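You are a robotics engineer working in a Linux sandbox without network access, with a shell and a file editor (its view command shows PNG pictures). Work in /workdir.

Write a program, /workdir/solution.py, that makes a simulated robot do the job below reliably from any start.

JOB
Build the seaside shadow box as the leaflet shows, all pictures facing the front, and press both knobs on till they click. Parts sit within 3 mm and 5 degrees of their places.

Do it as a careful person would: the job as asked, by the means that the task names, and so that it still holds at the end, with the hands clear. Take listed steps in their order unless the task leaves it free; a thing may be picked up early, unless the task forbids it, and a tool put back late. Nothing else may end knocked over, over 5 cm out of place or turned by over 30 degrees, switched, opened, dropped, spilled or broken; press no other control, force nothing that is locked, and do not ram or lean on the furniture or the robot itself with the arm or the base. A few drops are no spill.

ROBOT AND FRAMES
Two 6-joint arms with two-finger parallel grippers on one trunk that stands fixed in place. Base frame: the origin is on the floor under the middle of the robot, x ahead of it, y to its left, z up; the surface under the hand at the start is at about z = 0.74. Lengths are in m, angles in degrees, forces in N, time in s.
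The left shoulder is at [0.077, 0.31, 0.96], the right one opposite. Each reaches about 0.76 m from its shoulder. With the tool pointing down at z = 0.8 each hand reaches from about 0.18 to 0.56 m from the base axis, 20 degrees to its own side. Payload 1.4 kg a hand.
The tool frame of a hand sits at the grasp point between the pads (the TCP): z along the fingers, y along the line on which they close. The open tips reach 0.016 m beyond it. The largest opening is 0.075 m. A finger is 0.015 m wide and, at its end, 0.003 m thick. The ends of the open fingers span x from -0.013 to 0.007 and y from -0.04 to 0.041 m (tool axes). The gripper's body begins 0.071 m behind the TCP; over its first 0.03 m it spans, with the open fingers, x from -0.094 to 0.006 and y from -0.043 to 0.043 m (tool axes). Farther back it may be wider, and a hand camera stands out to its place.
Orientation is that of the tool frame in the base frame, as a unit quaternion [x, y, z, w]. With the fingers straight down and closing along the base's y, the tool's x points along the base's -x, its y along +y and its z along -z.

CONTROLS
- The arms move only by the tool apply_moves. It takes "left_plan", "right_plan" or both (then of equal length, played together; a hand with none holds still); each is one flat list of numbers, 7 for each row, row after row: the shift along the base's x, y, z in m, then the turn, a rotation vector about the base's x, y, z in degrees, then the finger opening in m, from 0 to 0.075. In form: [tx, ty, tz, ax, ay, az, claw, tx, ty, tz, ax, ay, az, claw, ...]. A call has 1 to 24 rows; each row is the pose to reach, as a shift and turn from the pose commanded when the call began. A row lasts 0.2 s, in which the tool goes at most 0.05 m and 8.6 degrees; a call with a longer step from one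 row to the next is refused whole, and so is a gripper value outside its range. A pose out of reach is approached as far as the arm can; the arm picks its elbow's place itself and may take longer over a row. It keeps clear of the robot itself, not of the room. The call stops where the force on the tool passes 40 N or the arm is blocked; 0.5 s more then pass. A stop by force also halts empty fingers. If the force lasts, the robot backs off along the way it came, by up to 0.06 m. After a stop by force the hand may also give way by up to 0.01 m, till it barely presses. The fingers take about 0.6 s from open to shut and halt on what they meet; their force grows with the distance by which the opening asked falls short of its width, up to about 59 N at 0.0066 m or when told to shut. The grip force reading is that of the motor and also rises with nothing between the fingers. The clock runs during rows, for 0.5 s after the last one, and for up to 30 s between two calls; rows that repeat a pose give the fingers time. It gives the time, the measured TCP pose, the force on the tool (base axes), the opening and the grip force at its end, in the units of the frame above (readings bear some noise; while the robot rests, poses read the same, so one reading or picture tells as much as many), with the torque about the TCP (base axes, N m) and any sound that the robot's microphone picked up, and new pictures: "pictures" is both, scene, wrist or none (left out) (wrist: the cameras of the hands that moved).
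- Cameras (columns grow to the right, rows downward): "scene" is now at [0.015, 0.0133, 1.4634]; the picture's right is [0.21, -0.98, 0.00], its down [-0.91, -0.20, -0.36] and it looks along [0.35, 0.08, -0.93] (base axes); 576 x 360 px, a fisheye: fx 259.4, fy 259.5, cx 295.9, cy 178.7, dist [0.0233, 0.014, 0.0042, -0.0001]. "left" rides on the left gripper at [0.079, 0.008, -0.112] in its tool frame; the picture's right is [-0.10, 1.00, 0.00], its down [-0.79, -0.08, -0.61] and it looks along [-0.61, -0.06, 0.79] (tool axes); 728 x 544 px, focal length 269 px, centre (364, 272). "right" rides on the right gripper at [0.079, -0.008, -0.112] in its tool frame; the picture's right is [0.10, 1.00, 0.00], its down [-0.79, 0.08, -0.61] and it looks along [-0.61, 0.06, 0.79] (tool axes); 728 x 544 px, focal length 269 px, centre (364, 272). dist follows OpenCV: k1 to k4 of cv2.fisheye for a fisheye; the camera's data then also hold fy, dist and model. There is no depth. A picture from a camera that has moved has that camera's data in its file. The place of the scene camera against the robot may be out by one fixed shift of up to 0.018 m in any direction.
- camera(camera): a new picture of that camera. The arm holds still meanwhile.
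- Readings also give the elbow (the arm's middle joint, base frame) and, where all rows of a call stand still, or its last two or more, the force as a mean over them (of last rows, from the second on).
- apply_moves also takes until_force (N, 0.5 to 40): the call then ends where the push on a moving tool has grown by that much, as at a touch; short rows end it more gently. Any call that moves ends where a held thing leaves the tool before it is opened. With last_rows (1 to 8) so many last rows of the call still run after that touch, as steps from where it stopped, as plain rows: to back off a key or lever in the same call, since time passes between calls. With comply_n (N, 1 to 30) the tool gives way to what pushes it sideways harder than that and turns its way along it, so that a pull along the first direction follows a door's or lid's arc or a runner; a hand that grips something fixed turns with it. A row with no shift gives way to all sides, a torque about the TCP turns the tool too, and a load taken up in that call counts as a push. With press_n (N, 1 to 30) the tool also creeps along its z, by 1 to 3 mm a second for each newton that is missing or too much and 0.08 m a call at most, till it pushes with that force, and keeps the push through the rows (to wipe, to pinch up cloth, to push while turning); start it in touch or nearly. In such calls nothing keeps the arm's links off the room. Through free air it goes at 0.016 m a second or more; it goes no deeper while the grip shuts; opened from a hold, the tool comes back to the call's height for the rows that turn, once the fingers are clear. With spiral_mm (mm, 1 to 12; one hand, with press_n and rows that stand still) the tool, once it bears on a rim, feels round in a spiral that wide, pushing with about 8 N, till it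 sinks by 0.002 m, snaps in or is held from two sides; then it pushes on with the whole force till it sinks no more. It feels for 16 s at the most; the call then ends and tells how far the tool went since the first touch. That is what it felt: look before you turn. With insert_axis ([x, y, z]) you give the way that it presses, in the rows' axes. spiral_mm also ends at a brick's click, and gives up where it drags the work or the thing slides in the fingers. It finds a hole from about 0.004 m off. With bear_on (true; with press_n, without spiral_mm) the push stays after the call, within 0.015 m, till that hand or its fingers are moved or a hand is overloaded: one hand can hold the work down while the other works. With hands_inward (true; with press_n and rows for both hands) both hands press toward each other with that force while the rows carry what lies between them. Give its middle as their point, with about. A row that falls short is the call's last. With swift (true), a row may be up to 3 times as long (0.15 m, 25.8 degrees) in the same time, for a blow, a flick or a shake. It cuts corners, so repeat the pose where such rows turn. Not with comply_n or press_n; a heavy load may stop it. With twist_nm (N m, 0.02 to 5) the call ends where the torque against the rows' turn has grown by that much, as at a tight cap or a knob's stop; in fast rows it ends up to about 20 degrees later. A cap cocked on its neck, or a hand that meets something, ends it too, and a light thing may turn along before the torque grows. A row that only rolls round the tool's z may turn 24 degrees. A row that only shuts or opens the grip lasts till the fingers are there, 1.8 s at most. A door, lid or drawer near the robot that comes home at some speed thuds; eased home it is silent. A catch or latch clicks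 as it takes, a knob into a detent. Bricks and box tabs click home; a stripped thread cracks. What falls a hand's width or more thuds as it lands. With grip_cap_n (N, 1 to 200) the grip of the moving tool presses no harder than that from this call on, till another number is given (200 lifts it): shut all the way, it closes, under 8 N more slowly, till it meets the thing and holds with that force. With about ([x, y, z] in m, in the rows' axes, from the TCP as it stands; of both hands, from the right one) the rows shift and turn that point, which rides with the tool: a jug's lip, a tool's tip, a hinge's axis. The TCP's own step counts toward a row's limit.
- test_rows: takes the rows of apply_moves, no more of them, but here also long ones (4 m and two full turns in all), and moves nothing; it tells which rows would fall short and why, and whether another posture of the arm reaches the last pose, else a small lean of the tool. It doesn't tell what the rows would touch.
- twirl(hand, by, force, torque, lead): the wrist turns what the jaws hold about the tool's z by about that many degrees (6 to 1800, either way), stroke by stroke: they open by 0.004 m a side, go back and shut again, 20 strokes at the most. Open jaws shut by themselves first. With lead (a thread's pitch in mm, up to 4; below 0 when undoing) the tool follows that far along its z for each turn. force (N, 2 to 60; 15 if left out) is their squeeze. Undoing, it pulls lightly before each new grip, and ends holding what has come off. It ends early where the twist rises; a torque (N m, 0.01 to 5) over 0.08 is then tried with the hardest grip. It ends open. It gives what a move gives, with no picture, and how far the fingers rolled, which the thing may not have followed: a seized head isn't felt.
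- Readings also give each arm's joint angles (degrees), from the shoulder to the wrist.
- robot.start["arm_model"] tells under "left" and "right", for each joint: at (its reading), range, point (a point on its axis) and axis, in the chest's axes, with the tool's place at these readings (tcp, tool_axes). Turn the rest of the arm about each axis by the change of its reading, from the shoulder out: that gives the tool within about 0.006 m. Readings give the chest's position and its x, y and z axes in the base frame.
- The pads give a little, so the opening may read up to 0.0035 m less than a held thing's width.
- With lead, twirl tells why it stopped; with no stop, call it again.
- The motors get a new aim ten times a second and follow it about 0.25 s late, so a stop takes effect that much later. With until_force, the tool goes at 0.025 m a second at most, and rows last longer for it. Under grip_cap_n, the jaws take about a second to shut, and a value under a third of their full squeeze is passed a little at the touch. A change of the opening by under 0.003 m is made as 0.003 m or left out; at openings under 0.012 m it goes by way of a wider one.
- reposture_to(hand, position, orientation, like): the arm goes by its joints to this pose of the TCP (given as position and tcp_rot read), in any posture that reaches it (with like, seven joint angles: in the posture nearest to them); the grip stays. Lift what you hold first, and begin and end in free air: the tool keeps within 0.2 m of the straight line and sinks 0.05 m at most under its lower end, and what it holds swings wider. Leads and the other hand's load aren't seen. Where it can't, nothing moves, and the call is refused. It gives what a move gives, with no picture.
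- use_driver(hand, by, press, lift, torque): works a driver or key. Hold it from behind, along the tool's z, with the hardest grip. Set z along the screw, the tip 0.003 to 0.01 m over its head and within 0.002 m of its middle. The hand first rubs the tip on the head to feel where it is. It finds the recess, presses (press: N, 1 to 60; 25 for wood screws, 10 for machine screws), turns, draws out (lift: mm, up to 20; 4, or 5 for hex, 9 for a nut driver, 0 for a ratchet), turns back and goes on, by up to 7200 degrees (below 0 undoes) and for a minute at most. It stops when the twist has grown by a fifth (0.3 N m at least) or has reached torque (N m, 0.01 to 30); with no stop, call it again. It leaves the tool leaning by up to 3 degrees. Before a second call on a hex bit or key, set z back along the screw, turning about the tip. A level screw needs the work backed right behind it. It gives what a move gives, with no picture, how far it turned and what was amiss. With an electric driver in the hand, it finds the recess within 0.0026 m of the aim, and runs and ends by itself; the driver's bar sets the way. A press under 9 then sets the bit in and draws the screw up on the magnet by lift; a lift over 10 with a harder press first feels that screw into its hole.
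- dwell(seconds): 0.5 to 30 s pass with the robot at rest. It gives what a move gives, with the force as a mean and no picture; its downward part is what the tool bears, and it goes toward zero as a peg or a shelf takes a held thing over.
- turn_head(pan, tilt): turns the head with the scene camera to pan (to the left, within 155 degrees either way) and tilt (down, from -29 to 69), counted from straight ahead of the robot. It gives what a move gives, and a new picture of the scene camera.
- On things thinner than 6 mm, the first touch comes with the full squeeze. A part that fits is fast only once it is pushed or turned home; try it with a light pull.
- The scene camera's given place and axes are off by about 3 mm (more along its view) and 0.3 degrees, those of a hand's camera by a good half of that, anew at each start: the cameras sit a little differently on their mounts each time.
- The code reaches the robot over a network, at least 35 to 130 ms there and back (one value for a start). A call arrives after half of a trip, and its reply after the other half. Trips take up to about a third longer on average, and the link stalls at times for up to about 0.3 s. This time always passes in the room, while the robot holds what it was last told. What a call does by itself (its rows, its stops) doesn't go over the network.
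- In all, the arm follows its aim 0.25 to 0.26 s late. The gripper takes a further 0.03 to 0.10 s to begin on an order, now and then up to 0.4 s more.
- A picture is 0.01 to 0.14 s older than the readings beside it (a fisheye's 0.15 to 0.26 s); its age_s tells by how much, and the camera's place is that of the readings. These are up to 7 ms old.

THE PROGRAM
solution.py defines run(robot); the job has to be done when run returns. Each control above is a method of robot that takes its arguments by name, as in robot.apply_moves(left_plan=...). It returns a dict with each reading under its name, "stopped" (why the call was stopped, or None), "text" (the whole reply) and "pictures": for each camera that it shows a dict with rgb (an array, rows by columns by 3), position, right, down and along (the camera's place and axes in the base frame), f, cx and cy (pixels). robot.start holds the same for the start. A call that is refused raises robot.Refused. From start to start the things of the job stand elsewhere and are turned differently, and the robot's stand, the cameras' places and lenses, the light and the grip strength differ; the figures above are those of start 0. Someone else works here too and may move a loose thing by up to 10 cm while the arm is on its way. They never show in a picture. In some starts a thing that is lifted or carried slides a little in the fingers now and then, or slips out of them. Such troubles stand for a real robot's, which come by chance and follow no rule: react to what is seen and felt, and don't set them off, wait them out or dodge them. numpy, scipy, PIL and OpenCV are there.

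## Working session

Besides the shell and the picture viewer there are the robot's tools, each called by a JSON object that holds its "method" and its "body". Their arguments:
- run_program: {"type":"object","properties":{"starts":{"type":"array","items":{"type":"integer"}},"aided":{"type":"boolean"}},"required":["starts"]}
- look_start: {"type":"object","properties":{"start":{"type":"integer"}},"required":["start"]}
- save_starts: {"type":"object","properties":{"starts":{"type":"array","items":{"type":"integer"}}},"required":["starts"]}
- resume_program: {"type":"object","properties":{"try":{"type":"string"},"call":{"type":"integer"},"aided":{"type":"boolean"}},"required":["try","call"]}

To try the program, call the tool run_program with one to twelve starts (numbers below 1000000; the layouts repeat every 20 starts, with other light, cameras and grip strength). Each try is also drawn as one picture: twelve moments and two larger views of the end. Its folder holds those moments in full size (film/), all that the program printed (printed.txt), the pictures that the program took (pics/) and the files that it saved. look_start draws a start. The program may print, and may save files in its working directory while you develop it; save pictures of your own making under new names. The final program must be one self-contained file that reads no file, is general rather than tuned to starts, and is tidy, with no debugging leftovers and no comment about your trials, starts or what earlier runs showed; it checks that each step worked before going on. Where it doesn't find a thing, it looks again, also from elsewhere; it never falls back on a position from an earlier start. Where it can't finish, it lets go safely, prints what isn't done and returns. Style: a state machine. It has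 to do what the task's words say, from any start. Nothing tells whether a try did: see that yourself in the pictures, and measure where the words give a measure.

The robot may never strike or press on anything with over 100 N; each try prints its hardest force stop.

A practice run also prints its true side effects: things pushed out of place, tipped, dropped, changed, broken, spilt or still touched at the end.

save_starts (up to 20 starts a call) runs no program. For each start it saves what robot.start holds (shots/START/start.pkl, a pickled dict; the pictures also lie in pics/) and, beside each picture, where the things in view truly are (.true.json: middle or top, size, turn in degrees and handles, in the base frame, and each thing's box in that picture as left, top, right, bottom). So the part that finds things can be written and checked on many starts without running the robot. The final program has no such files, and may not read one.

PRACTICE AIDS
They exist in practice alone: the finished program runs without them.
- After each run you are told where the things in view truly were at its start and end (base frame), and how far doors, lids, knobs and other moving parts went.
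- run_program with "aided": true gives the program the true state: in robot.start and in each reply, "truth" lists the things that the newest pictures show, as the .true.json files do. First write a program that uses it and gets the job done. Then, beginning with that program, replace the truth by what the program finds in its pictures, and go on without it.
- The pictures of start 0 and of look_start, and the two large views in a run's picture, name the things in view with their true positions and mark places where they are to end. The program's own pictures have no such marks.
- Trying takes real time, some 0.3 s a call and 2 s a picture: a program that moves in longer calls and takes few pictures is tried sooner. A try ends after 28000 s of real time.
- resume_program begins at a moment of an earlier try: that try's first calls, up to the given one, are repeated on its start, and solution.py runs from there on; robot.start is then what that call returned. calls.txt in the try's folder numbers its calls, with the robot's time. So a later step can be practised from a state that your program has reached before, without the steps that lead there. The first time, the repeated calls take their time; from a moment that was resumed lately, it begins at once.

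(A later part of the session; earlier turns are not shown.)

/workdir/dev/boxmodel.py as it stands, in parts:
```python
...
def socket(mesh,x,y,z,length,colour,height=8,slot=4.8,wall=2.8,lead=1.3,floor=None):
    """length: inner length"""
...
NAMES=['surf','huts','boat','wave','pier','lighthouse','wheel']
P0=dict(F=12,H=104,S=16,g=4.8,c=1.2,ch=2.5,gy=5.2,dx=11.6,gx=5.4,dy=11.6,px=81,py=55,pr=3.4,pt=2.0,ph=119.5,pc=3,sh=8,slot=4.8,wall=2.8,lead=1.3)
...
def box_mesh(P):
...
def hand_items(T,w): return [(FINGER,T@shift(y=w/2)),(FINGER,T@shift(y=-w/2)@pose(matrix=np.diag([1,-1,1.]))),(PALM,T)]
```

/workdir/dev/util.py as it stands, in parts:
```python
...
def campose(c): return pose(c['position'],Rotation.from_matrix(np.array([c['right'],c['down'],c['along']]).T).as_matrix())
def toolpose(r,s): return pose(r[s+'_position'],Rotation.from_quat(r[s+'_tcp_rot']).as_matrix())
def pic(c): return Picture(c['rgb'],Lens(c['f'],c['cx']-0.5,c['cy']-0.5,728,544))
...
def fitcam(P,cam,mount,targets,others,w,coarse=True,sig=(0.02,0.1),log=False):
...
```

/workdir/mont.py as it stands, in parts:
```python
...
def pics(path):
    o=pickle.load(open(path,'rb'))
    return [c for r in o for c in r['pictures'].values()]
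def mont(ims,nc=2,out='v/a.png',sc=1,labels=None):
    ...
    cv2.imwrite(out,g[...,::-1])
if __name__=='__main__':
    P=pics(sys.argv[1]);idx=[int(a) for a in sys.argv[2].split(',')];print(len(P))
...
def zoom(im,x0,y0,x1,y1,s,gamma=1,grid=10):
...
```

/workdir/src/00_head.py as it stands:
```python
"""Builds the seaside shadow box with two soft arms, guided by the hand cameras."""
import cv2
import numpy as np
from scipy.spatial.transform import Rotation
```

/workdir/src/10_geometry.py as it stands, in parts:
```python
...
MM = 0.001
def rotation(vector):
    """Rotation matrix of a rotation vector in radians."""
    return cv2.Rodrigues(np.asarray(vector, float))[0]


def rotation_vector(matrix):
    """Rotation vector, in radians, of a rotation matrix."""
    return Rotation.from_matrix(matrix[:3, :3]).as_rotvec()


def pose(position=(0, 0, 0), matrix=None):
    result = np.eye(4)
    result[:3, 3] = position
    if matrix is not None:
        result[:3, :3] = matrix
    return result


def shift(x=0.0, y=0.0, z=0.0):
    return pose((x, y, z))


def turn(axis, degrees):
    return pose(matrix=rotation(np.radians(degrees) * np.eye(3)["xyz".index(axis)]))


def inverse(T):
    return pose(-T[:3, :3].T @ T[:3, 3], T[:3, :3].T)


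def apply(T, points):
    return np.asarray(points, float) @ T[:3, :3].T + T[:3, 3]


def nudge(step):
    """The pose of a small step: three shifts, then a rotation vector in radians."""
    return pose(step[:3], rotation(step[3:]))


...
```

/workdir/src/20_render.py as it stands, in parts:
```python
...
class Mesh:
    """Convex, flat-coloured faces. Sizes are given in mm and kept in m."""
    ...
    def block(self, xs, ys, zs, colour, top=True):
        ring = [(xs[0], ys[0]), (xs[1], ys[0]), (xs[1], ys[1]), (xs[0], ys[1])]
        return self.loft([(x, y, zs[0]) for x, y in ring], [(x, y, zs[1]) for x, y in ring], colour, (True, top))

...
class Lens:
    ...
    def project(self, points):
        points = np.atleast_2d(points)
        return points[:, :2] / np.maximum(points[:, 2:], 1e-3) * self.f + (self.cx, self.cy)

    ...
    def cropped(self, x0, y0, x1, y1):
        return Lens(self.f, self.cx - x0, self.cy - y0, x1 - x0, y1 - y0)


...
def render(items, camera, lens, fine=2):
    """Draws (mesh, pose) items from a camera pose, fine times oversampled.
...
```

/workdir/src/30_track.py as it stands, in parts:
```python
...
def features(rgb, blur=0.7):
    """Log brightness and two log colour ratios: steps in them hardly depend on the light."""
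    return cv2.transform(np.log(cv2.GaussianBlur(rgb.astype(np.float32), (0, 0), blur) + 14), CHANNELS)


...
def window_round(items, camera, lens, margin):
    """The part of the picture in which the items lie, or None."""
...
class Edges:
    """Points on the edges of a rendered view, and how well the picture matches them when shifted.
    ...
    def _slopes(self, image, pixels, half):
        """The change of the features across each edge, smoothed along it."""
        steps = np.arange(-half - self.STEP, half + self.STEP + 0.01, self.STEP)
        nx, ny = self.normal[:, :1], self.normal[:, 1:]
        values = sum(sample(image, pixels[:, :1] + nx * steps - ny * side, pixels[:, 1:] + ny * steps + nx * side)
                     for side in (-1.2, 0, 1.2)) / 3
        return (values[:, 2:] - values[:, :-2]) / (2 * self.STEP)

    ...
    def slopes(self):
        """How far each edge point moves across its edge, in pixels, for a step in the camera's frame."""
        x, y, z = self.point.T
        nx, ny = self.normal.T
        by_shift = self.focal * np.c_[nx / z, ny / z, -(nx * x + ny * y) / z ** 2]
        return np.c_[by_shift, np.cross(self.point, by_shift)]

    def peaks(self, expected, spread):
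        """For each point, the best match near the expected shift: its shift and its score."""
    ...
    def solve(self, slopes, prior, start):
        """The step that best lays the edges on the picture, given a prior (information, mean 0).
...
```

View /workdir/v/a.png

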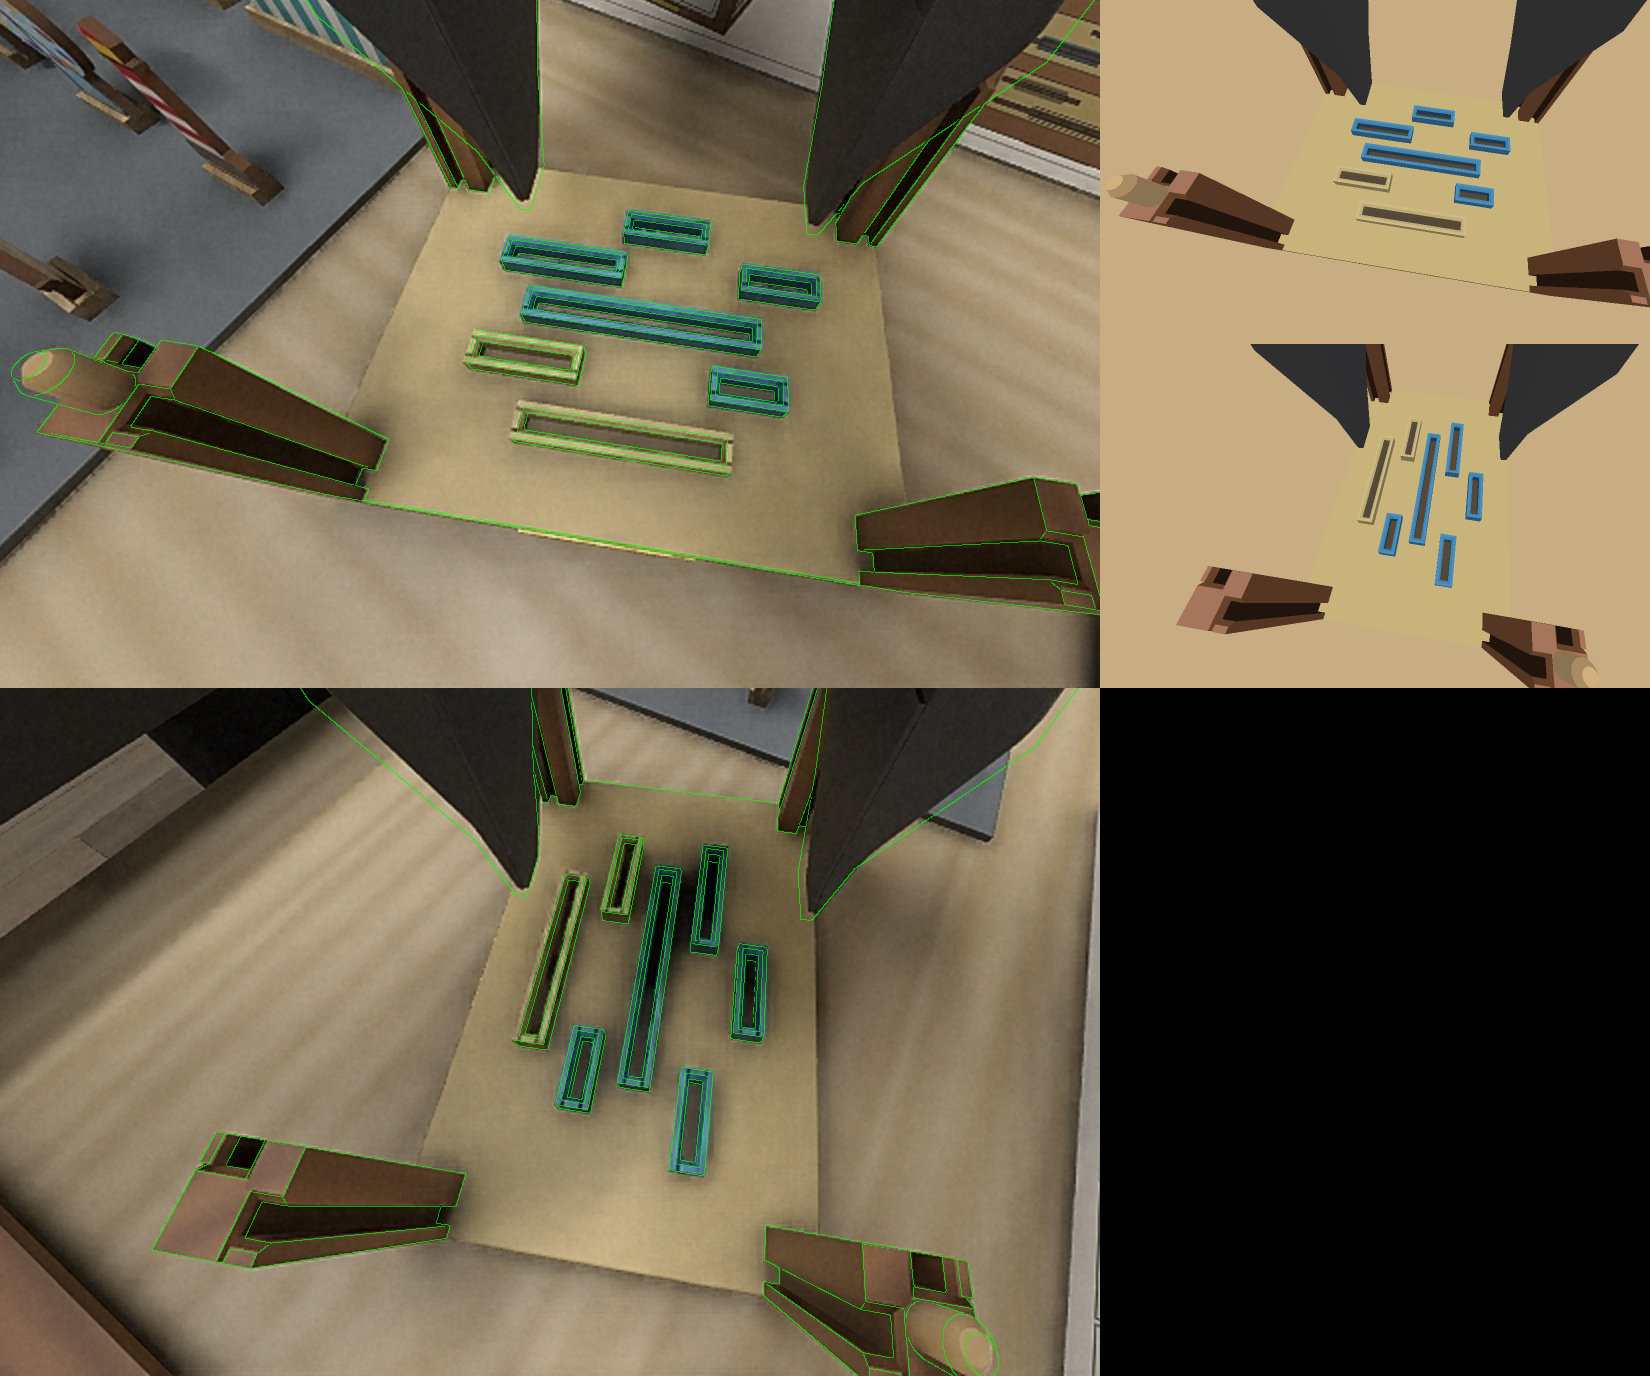

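```bash
cd /workdir; cat > dev/ba.py <<'E'
from util import *
def param_slopes(E,P,cam,build,par,keys,base_items,eps=0.25):
    lens=P.lens;win=window_round(base_items,cam,lens,10);crop=lens.cropped(*win)
    loc=E.pixel-win[:2]
    def prof(items): return E._slopes(features(render(items,cam,crop,4)[0]),loc,3.0)
    def val(items):
        im=features(render(items,cam,crop,4)[0]);st=np.arange(-3,3.01,.5);nx,ny=E.normal[:,:1],E.normal[:,1:]
        return E._slopes(im,loc,3.5)
    g=val(base_items);dg=(g[:,2:]-g[:,:-2])/(2*E.STEP);tap=np.exp(-0.5*(np.arange(-3,3.01,.5)/2)**2)[None,:,None]
    den=(dg*dg*tap).sum((1,2))+1e-9;cols=[]
    for k in keys:
        a=val(build(k,eps));b=val(build(k,-eps));d=((a-b)/(2*eps))[:,1:-1]
        cols.append(-(d*dg*tap).sum((1,2))/den)
    return np.array(cols).T
def bundle(views,make,par,keys,iters=3,sig=1.0,most=1500):
    """views: dicts with P, cam, screens(cam); make(par)->items (or function of view)"""
    par=dict(par);p0=np.array([par[k] for k in keys],float)
    for it in range(iters):
        cache={}
        def build(k,e):
            if (k,e) not in cache:q=dict(par);q[k]+=e;cache[k,e]=make(q)
            return cache[k,e]
        items=make(par);n=len(keys);A=np.eye(n)/sig**2;b=(p0-[par[k] for k in keys])/sig**2;ags=[]
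        for v in views:
            sel=(lambda x:x(v)) if callable(items) else (lambda x:x)
            for reach in(3,2):
                E=Edges(v['P'],v['cam'],sel(items),v.get('others',()),v['screens'](v['cam']),1,reach,most)
                pr=v.get('prior',np.diag([1e3]*3+[1e2]*3))
                x,H,ag=E.solve(-E.slopes(),pr,np.zeros(6));v['cam']=v['cam']@nudge(x)
            E=Edges(v['P'],v['cam'],sel(items),v.get('others',()),v['screens'](v['cam']),1,3,most)
            J=np.c_[param_slopes(E,v['P'],v['cam'],lambda k,e:sel(build(k,e)),par,keys,sel(items)),-E.slopes()]
            f,s=E.peaks(np.zeros(E.count),1.5);w=np.clip((s-.5)/.3,0,1)/(1+(f/1.0)**2)**2/0.4**2/4
            Hh=(J*w[:,None]).T@J;g=(J*w[:,None]).T@f;Hh[n:,n:]+=pr
            S=Hh[:n,n:]@np.linalg.inv(Hh[n:,n:]);A+=Hh[:n,:n]-S@Hh[n:,:n];b+=g[:n]-S@g[n:];ags.append(ag.mean())
        d=np.linalg.solve(A,b)
        for k,x in zip(keys,d):par[k]+=x
        print(it,np.round(np.mean(ags),3),np.abs(d).max().round(2),flush=True)
    sd=np.sqrt(np.diag(np.linalg.inv(A)))
    print(', '.join('%s=%.2f(%.2f)'%(k,par[k],s) for k,s in zip(keys,sd)))
    return par
E
cat > dev/t2.py <<'E'
from ba import *
o=pickle.load(open('/workdir/runs/005_start2/out.pkl','rb'));cams=pickle.load(open('cams.pkl','rb'))
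B=pose((0.378,-0.082,0.74))@turn('z',-69)
views=[]
for i in (0,1,2,4,5,6,7,8,10):
    r=o[i];c=r['pictures']['right'];mount=inverse(toolpose(r,'right'))@campose(c)
    views.append(dict(P=pic(c),cam=cams[i],screens=lambda cam,m=mount:hand_items(cam@inverse(m),0.075)))
par=bundle(views,lambda P:[(box_mesh(P),B)],P0,list(P0),iters=3)
pickle.dump(par,open('boxpar.pkl','wb'))
E
cd dev; time python3 t2.py
```

```text
0 0.881 0.82
1 0.919 0.5
2 0.924 0.14
F=12.09(0.09), H=103.11(0.08), S=16.03(0.01), g=4.64(0.02), c=1.21(0.03), ch=1.50(0.05), gy=5.59(0.02), dx=11.63(0.03), gx=5.59(0.02), dy=11.65(0.04), px=80.52(0.05), py=54.46(0.06), pr=3.02(0.05), pt=1.89(0.07), ph=118.11(0.16), pc=1.68(0.20), sh=8.64(0.08), slot=4.79(0.03), wall=3.00(0.02), lead=0.85(0.06), surfx=0.01(0.07), surfy=-36.02(0.03), surfl=61.01(0.13), hutsx=-35.95(0.06), hutsy=-17.03(0.04), hutsl=31.02(0.11), boatx=37.99(0.05), boaty=-16.91(0.03), boatl=18.74(0.10), wavex=0.02(0.05), wavey=1.10(0.03), wavel=76.66(0.11), pierx=-31.94(0.06), piery=19.10(0.04), pierl=38.62(0.12), lighthousex=48.03(0.05), lighthousey=21.11(0.04), lighthousel=22.55(0.11), wheelx=4.01(0.06), wheely=37.14(0.04), wheell=26.47(0.12)
real	1m6.293s
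user	1m7.160s
sys	0m4.616s
```

```bash
cd /workdir; cat >> dev/boxmodel.py <<'E'
P0.update(F=12,H=103,S=16,g=4.6,c=1.2,ch=1.5,gy=5.6,dx=11.6,gx=5.6,dy=11.6,px=80.5,py=54.5,pr=3,pt=1.8,ph=118.5,pc=2,sh=8.6,slot=4.7,wall=3.0,lead=1.0)
TABS=dict(zip(NAMES,[60,30,18,76,38,22,26]))
for n in NAMES:P0[n+'l']=TABS[n]+0.7
BOX=box_mesh(P0)
HOLD=dict(surf=(-62,-105),huts=(85,-105),boat=(85,-50),wave=(-62,-50),pier=(-75,10),lighthouse=(95,10),wheel=(15,10))
SLATE=(104,108,112);HOLDER=(200,170,120)
def cutboard(Q):
    m=Mesh().block((-140,140),(-140,140),(0,Q['t']),(80,82,85),SLATE)
    for n,(x,y) in HOLD.items():socket(m,x,y,Q['t'],TABS[n]+Q['cl'],HOLDER,Q['h'],Q['slot'],Q['wall'],Q['lead'],(70,72,75))
    for x in(-66,66):socket(m,x,85,Q['t'],100+Q['cl'],HOLDER,Q['h2'],Q['slot'],Q['wall'],Q['lead'],(70,72,75))
    return m
Q0=dict(t=7,cl=1,h=8,h2=12,slot=5,wall=3,lead=1)
E
cat > dev/t3.py <<'E'
from util import *
o=pickle.load(open('/workdir/runs/005_start2/out.pkl','rb'))
B=pose((0.378,-0.082,0.74))@turn('z',-69);C=pose((0.338,0.188,0.74))@turn('z',-88.2);M=cutboard(Q0)
cams={}
for i in range(19,28):
    r=o[i];c=r['pictures']['left'];P=pic(c);cam=campose(c);T=toolpose(r,'left');mount=inverse(T)@cam
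    cam=T@turn('z',0)@mount
    best=None
    for a in (-8,-4,0,4,8):
        f=fitcam(P,T@turn('z',a)@mount,mount,[(M,C),(BOX,B)],[],0.075)
        if f and(best is None or f[2].mean()>best[2].mean()):best=f
    cam2,H,ag,E=best
    T2=cam2@inverse(mount);cams[i]=cam2
    print(i,E.count,ag.mean().round(2),(T2-T)[:3,3]*1000,np.degrees(rotation_vector(inverse(T)@T2)))
pickle.dump(cams,open('camsL.pkl','wb'))
def rect(P,cam,T,xs,zs,y,s):
    X,Z=np.meshgrid(np.arange(xs[0],xs[1],1/s)+.5/s,np.arange(zs[1],zs[0],-1/s)-.5/s)
    uv=P.lens.project(apply(inverse(cam)@T,np.c_[X.ravel(),np.full(X.size,y),Z.ravel()]*MM)).astype(np.float32).reshape(*X.shape,2)
    im=cv2.remap(P.rgb,uv[...,0],uv[...,1],cv2.INTER_CUBIC);im=np.ascontiguousarray((255*(im/255.)**.75).astype(np.uint8))
    for x in range(-70,71,10):
        u=int((x-xs[0])*s);cv2.line(im,(u,0),(u,8),(255,255,0),1);cv2.putText(im,str(x),(u-10,20),0,.38,(255,255,0),1)
        for z in range(0,91,10):cv2.circle(im,(u,int((zs[1]-z)*s)),1,(0,255,0),-1)
    for z in range(0,91,10):cv2.putText(im,str(z),(2,int((zs[1]-z)*s)+4),0,.38,(255,255,0),1)
    return im
if __name__=='__main__':
  R=lambda n,i,w,h,s=6:rect(pic(o[i]['pictures']['left']),cams[i],C@shift(HOLD[n][0]*MM,HOLD[n][1]*MM,0.007),(-w,w),(-4,h),-2,s)
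  row=lambda L:np.hstack([np.pad(a,((max(b.shape[0] for b in L)-a.shape[0],0),(0,4),(0,0))) for a in L])
  mont([row([R('wheel',22,36,96),R('lighthouse',21,24,96),R('boat',21,30,70),R('pier',21,42,70)]),row([R('huts',21,36,54),np.vstack([R('surf',20,74,34),R('wave',21,74,44)])])],nc=1,out='/workdir/v/a.png')
E
cd dev; python3 t3.py
```

```text
19 1000 0.81 [-1.76  2.35  3.47] [-3.03  1.01  5.14]
20 1000 0.77 [-2.46  3.31 -0.44] [-2.57  1.21  5.54]
21 1000 0.77 [ 1.84  6.97 -0.07] [-3.43 -0.31  5.62]
22 1000 0.73 [-1.4   4.17  0.8 ] [-3.35  0.46  5.73]
23 1000 0.72 [-4.    2.28  0.4 ] [-2.68  1.49  5.39]
24 1000 0.78 [-1.37  2.63  3.5 ] [-3.11  1.36  5.12]
25 978 0.74 [6.6  3.31 3.27] [-0.12  3.52  5.18]
26 500 0.61 [-5.85 -4.46 -0.36] [-1.16 -2.63  5.7 ]
27 500 0.5 [-4.68 -4.95 -0.15] [ 0.04 -3.21  5.2 ]
```

View /workdir/v/a.png

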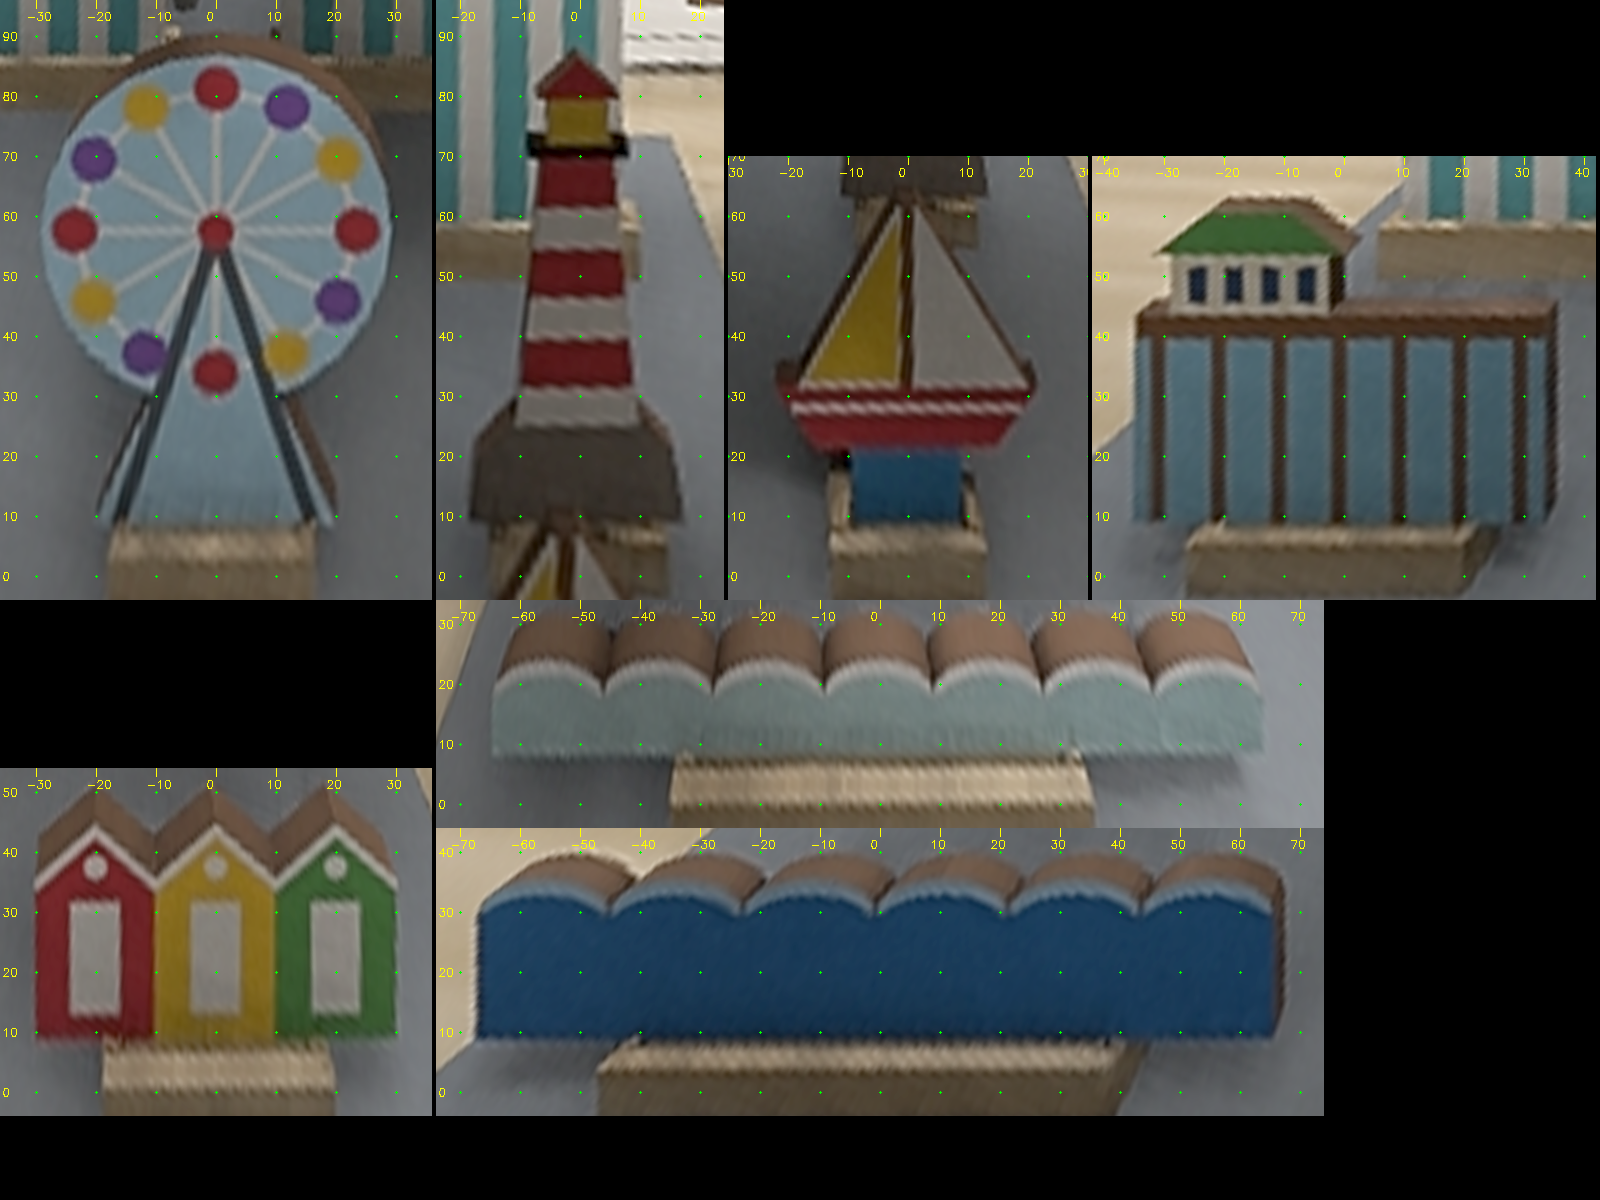

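```bash
cd /workdir; cat >> dev/boxmodel.py <<'E'
def panelboard(Q):
    m=Mesh().block((-140,140),(-140,140),(0,Q['t']),(80,82,85),SLATE)
    for y in(60,115):socket(m,-30,y,Q['t'],152+Q['cl'],HOLDER,Q['h2'],Q['slot'],Q['wall'],Q['lead'],(70,72,75))
    for x in(Q['rx0'],Q['rx1']):m.block((x-Q['rw']/2,x+Q['rw']/2),(Q['ry0'],Q['ry1']),(Q['t'],Q['rh']),HOLDER)
    return m
Q0.update(rx0=-90,rx1=60,rw=8,ry0=-110,ry1=-10,rh=16)
E
cat > dev/t4.py <<'E'
from util import *
import io,contextlib
with contextlib.redirect_stdout(io.StringIO()): from t3 import rect
o=pickle.load(open('/workdir/runs/005_start2/out.pkl','rb'))
B=pose((0.378,-0.082,0.74))@turn('z',-69);C=pose((0.338,0.188,0.74))@turn('z',-88.2)
D=pose((0.456,-0.392,0.74))@turn('z',-92)@shift(0.03,-0.115);M=panelboard(Q0)
cams={}
for i in range(11,19):
    r=o[i];c=r['pictures']['right'];P=pic(c);cam=campose(c);T=toolpose(r,'right');mount=inverse(T)@cam
    T1=pose(T[:3,3]+[0,0,-0.002],rotation(np.radians([-2.5,0.5,0]))@T[:3,:3])@turn('z',-2.2)
    f=fitcam(P,T1@mount,mount,[(M,D),(BOX,B)],[],0.075,sig=(0.004,0.02))
    cam2,H,ag,E=f
    T2=cam2@inverse(mount);cams[i]=cam2
    print(i,E.count,ag.mean().round(2),(T2-T)[:3,3]*1000,np.degrees(rotation_vector(inverse(T)@T2)))
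pickle.dump(cams,open('camsR.pkl','wb'))
def rect2(P,cam,T,xs,ys,s,g=20):
    X,Z=np.meshgrid(np.arange(xs[0],xs[1],1/s)+.5/s,np.arange(ys[1],ys[0],-1/s)-.5/s)
    uv=P.lens.project(apply(inverse(cam)@T,np.c_[X.ravel(),Z.ravel(),np.zeros(X.size)]*MM)).astype(np.float32).reshape(*X.shape,2)
    im=cv2.remap(P.rgb,uv[...,0],uv[...,1],cv2.INTER_CUBIC);im=np.ascontiguousarray((255*(im/255.)**.75).astype(np.uint8))
    for x in range(-200,201,g):
        u=int((x-xs[0])*s);cv2.putText(im,str(x),(u-10,12),0,.38,(255,255,0),1)
        for z in range(-200,201,g):cv2.circle(im,(u,int((ys[1]-z)*s)),1,(0,255,0),-1)
    for z in range(-200,201,g):cv2.putText(im,str(z),(2,int((ys[1]-z)*s)+4),0,.38,(255,255,0),1)
    return im
if __name__=='__main__':
  PR=lambda i:pic(o[i]['pictures']['right']);cl=pickle.load(open('camsL.pkl','rb'))
  F=pose((0.294,-0.301,0.747))@turn('z',-179)
  mont([rect2(PR(16),cams[16],D@shift(-0.03,0.113,0.007)@turn('x',90),(-84,84),(-4,98),4.6,10),rect2(PR(11),cams[11],D@shift(-0.03,0.058,0.007)@turn('x',90),(-84,84),(-4,98),4.6,10),
  rect2(pic(o[22]['pictures']['left']),cl[22],C@shift(-0.066,0.083,0.007)@turn('x',90),(-84,84),(-4,98),4.6,10),rect2(PR(11),cams[11],D@shift(z=0.016),(-150,150),(-125,30),2.6),
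  rect2(PR(13),cams[13],F@shift(z=0.006),(-96,96),(-68,68),4,10),rect2(PR(12),cams[12],F@shift(z=0.028),(-96,96),(-68,68),4,10)],nc=2,out='/workdir/v/a.png')
E
cd dev; python3 t4.py
```

```text
11 1000 0.74 [-0.39 -1.49 -2.25] [ 2.25  0.65 -2.18]
12 1000 0.72 [-0.68 -1.42 -2.57] [ 2.19  0.42 -2.22]
13 940 0.6 [ 1.18 -0.49  0.67] [-0.26  2.76 -1.61]
14 867 0.29 [ 2.04 -7.87 -6.25] [ 2.36  1.18 -2.54]
15 627 0.46 [-1.99 -6.79  3.2 ] [ 3.4   0.29 -3.14]
16 1000 0.78 [-1.61 -0.   -3.42] [ 1.84  0.94 -1.83]
17 500 0.62 [-0.48 -7.55 -3.13] [-0.72  2.67 -2.77]
18 500 0.67 [-3.64  2.08 -5.55] [ 1.09 -1.65 -2.69]
```

View /workdir/v/a.png

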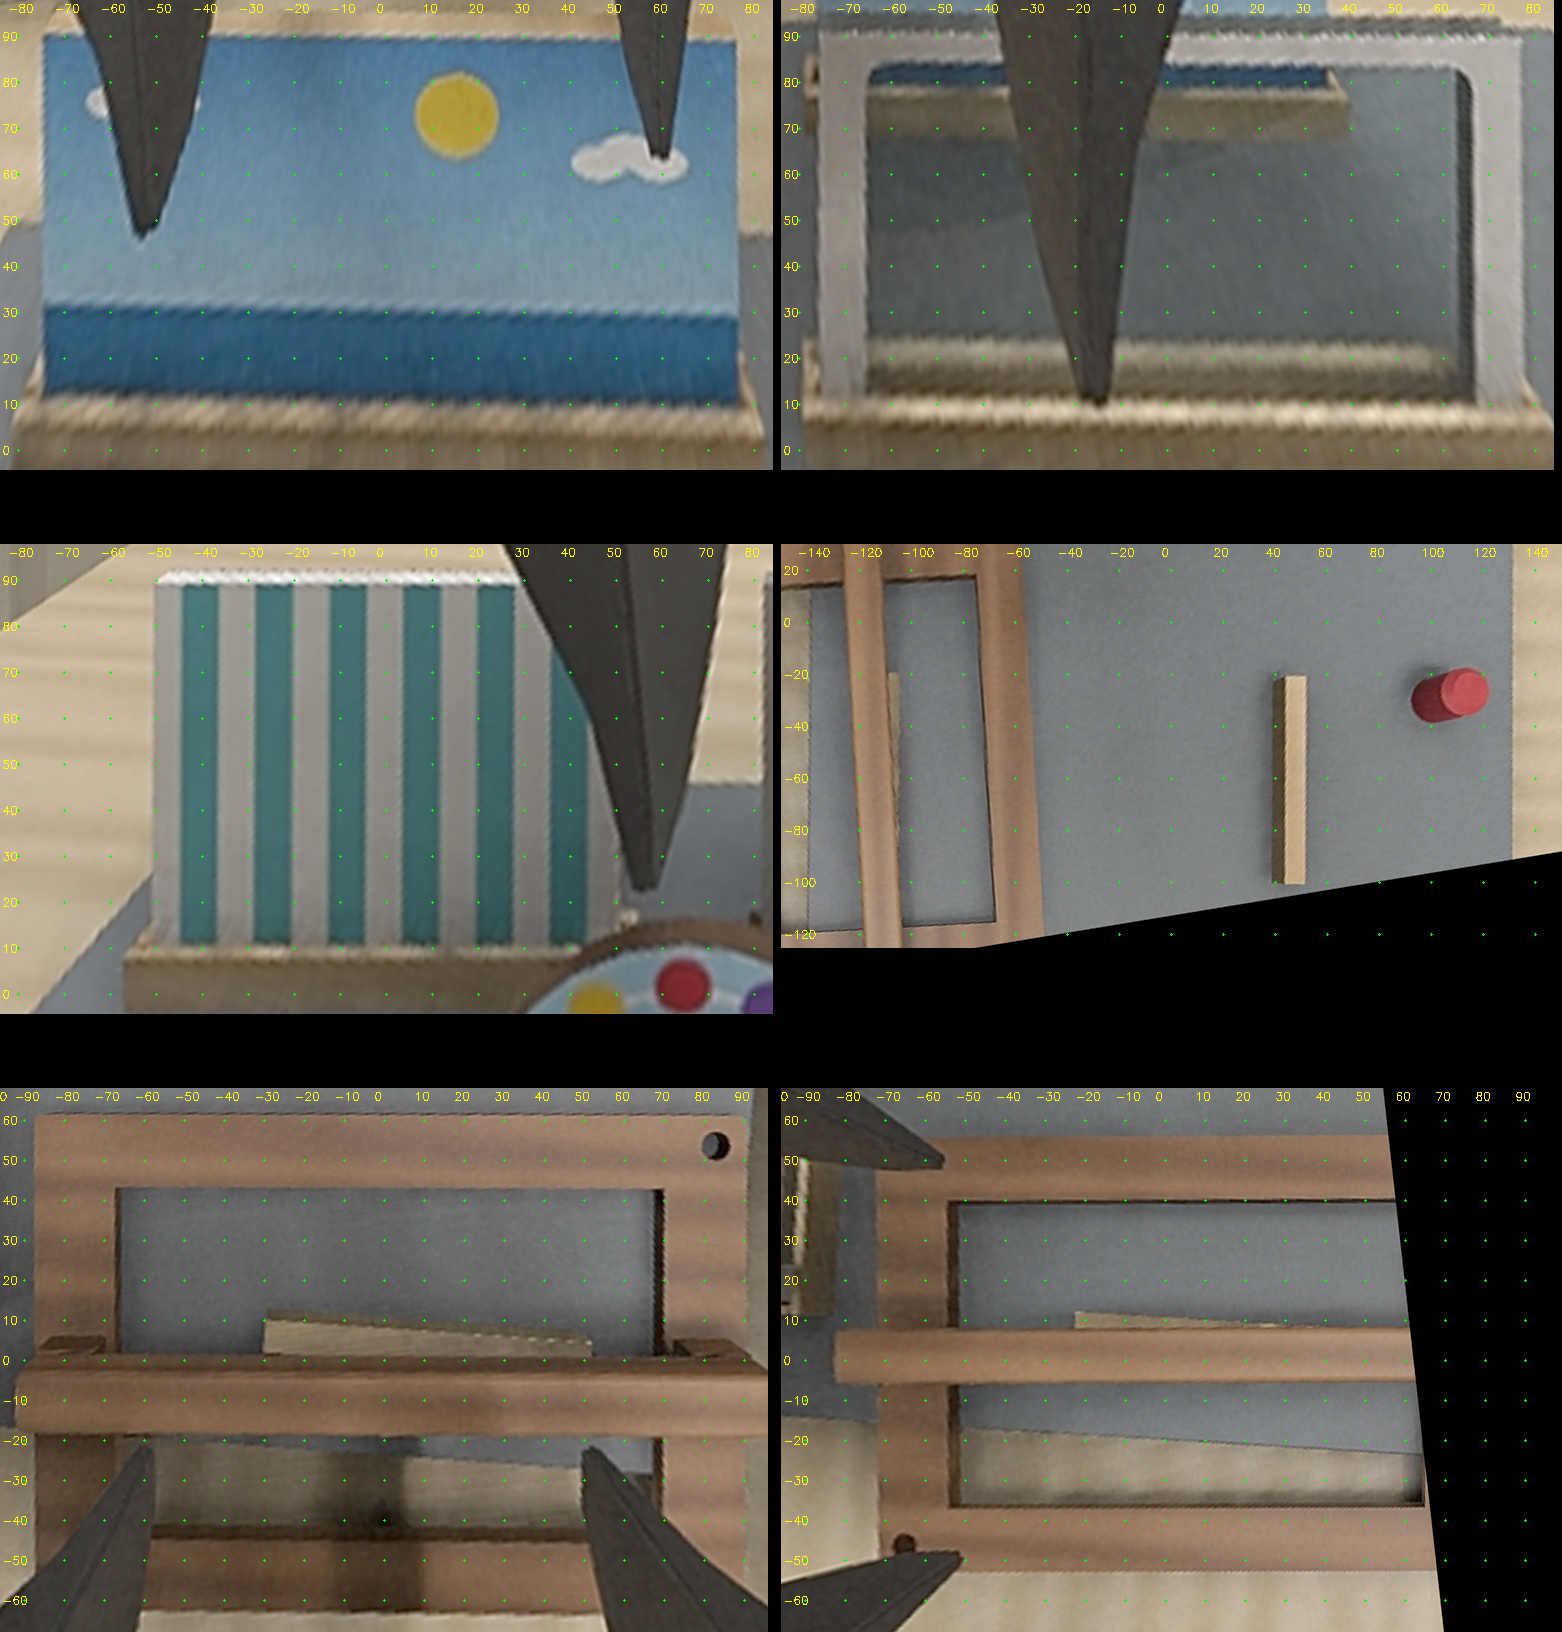

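```bash
cd /workdir; python3 -c "
from mont import *
P=pics('runs/005_start2/out.pkl')
I=[p['rgb'][::-1,::-1] for p in P]
mont([zoom(I[15],0,195,200,315,3.9,0.7),zoom(I[18],400,350,600,470,3.9,.7),zoom(I[4],520,430,720,544,3.9,.7),zoom(I[15],340,200,440,260,7.8,.7)],nc=2)
"
```

```text
(no output)
```

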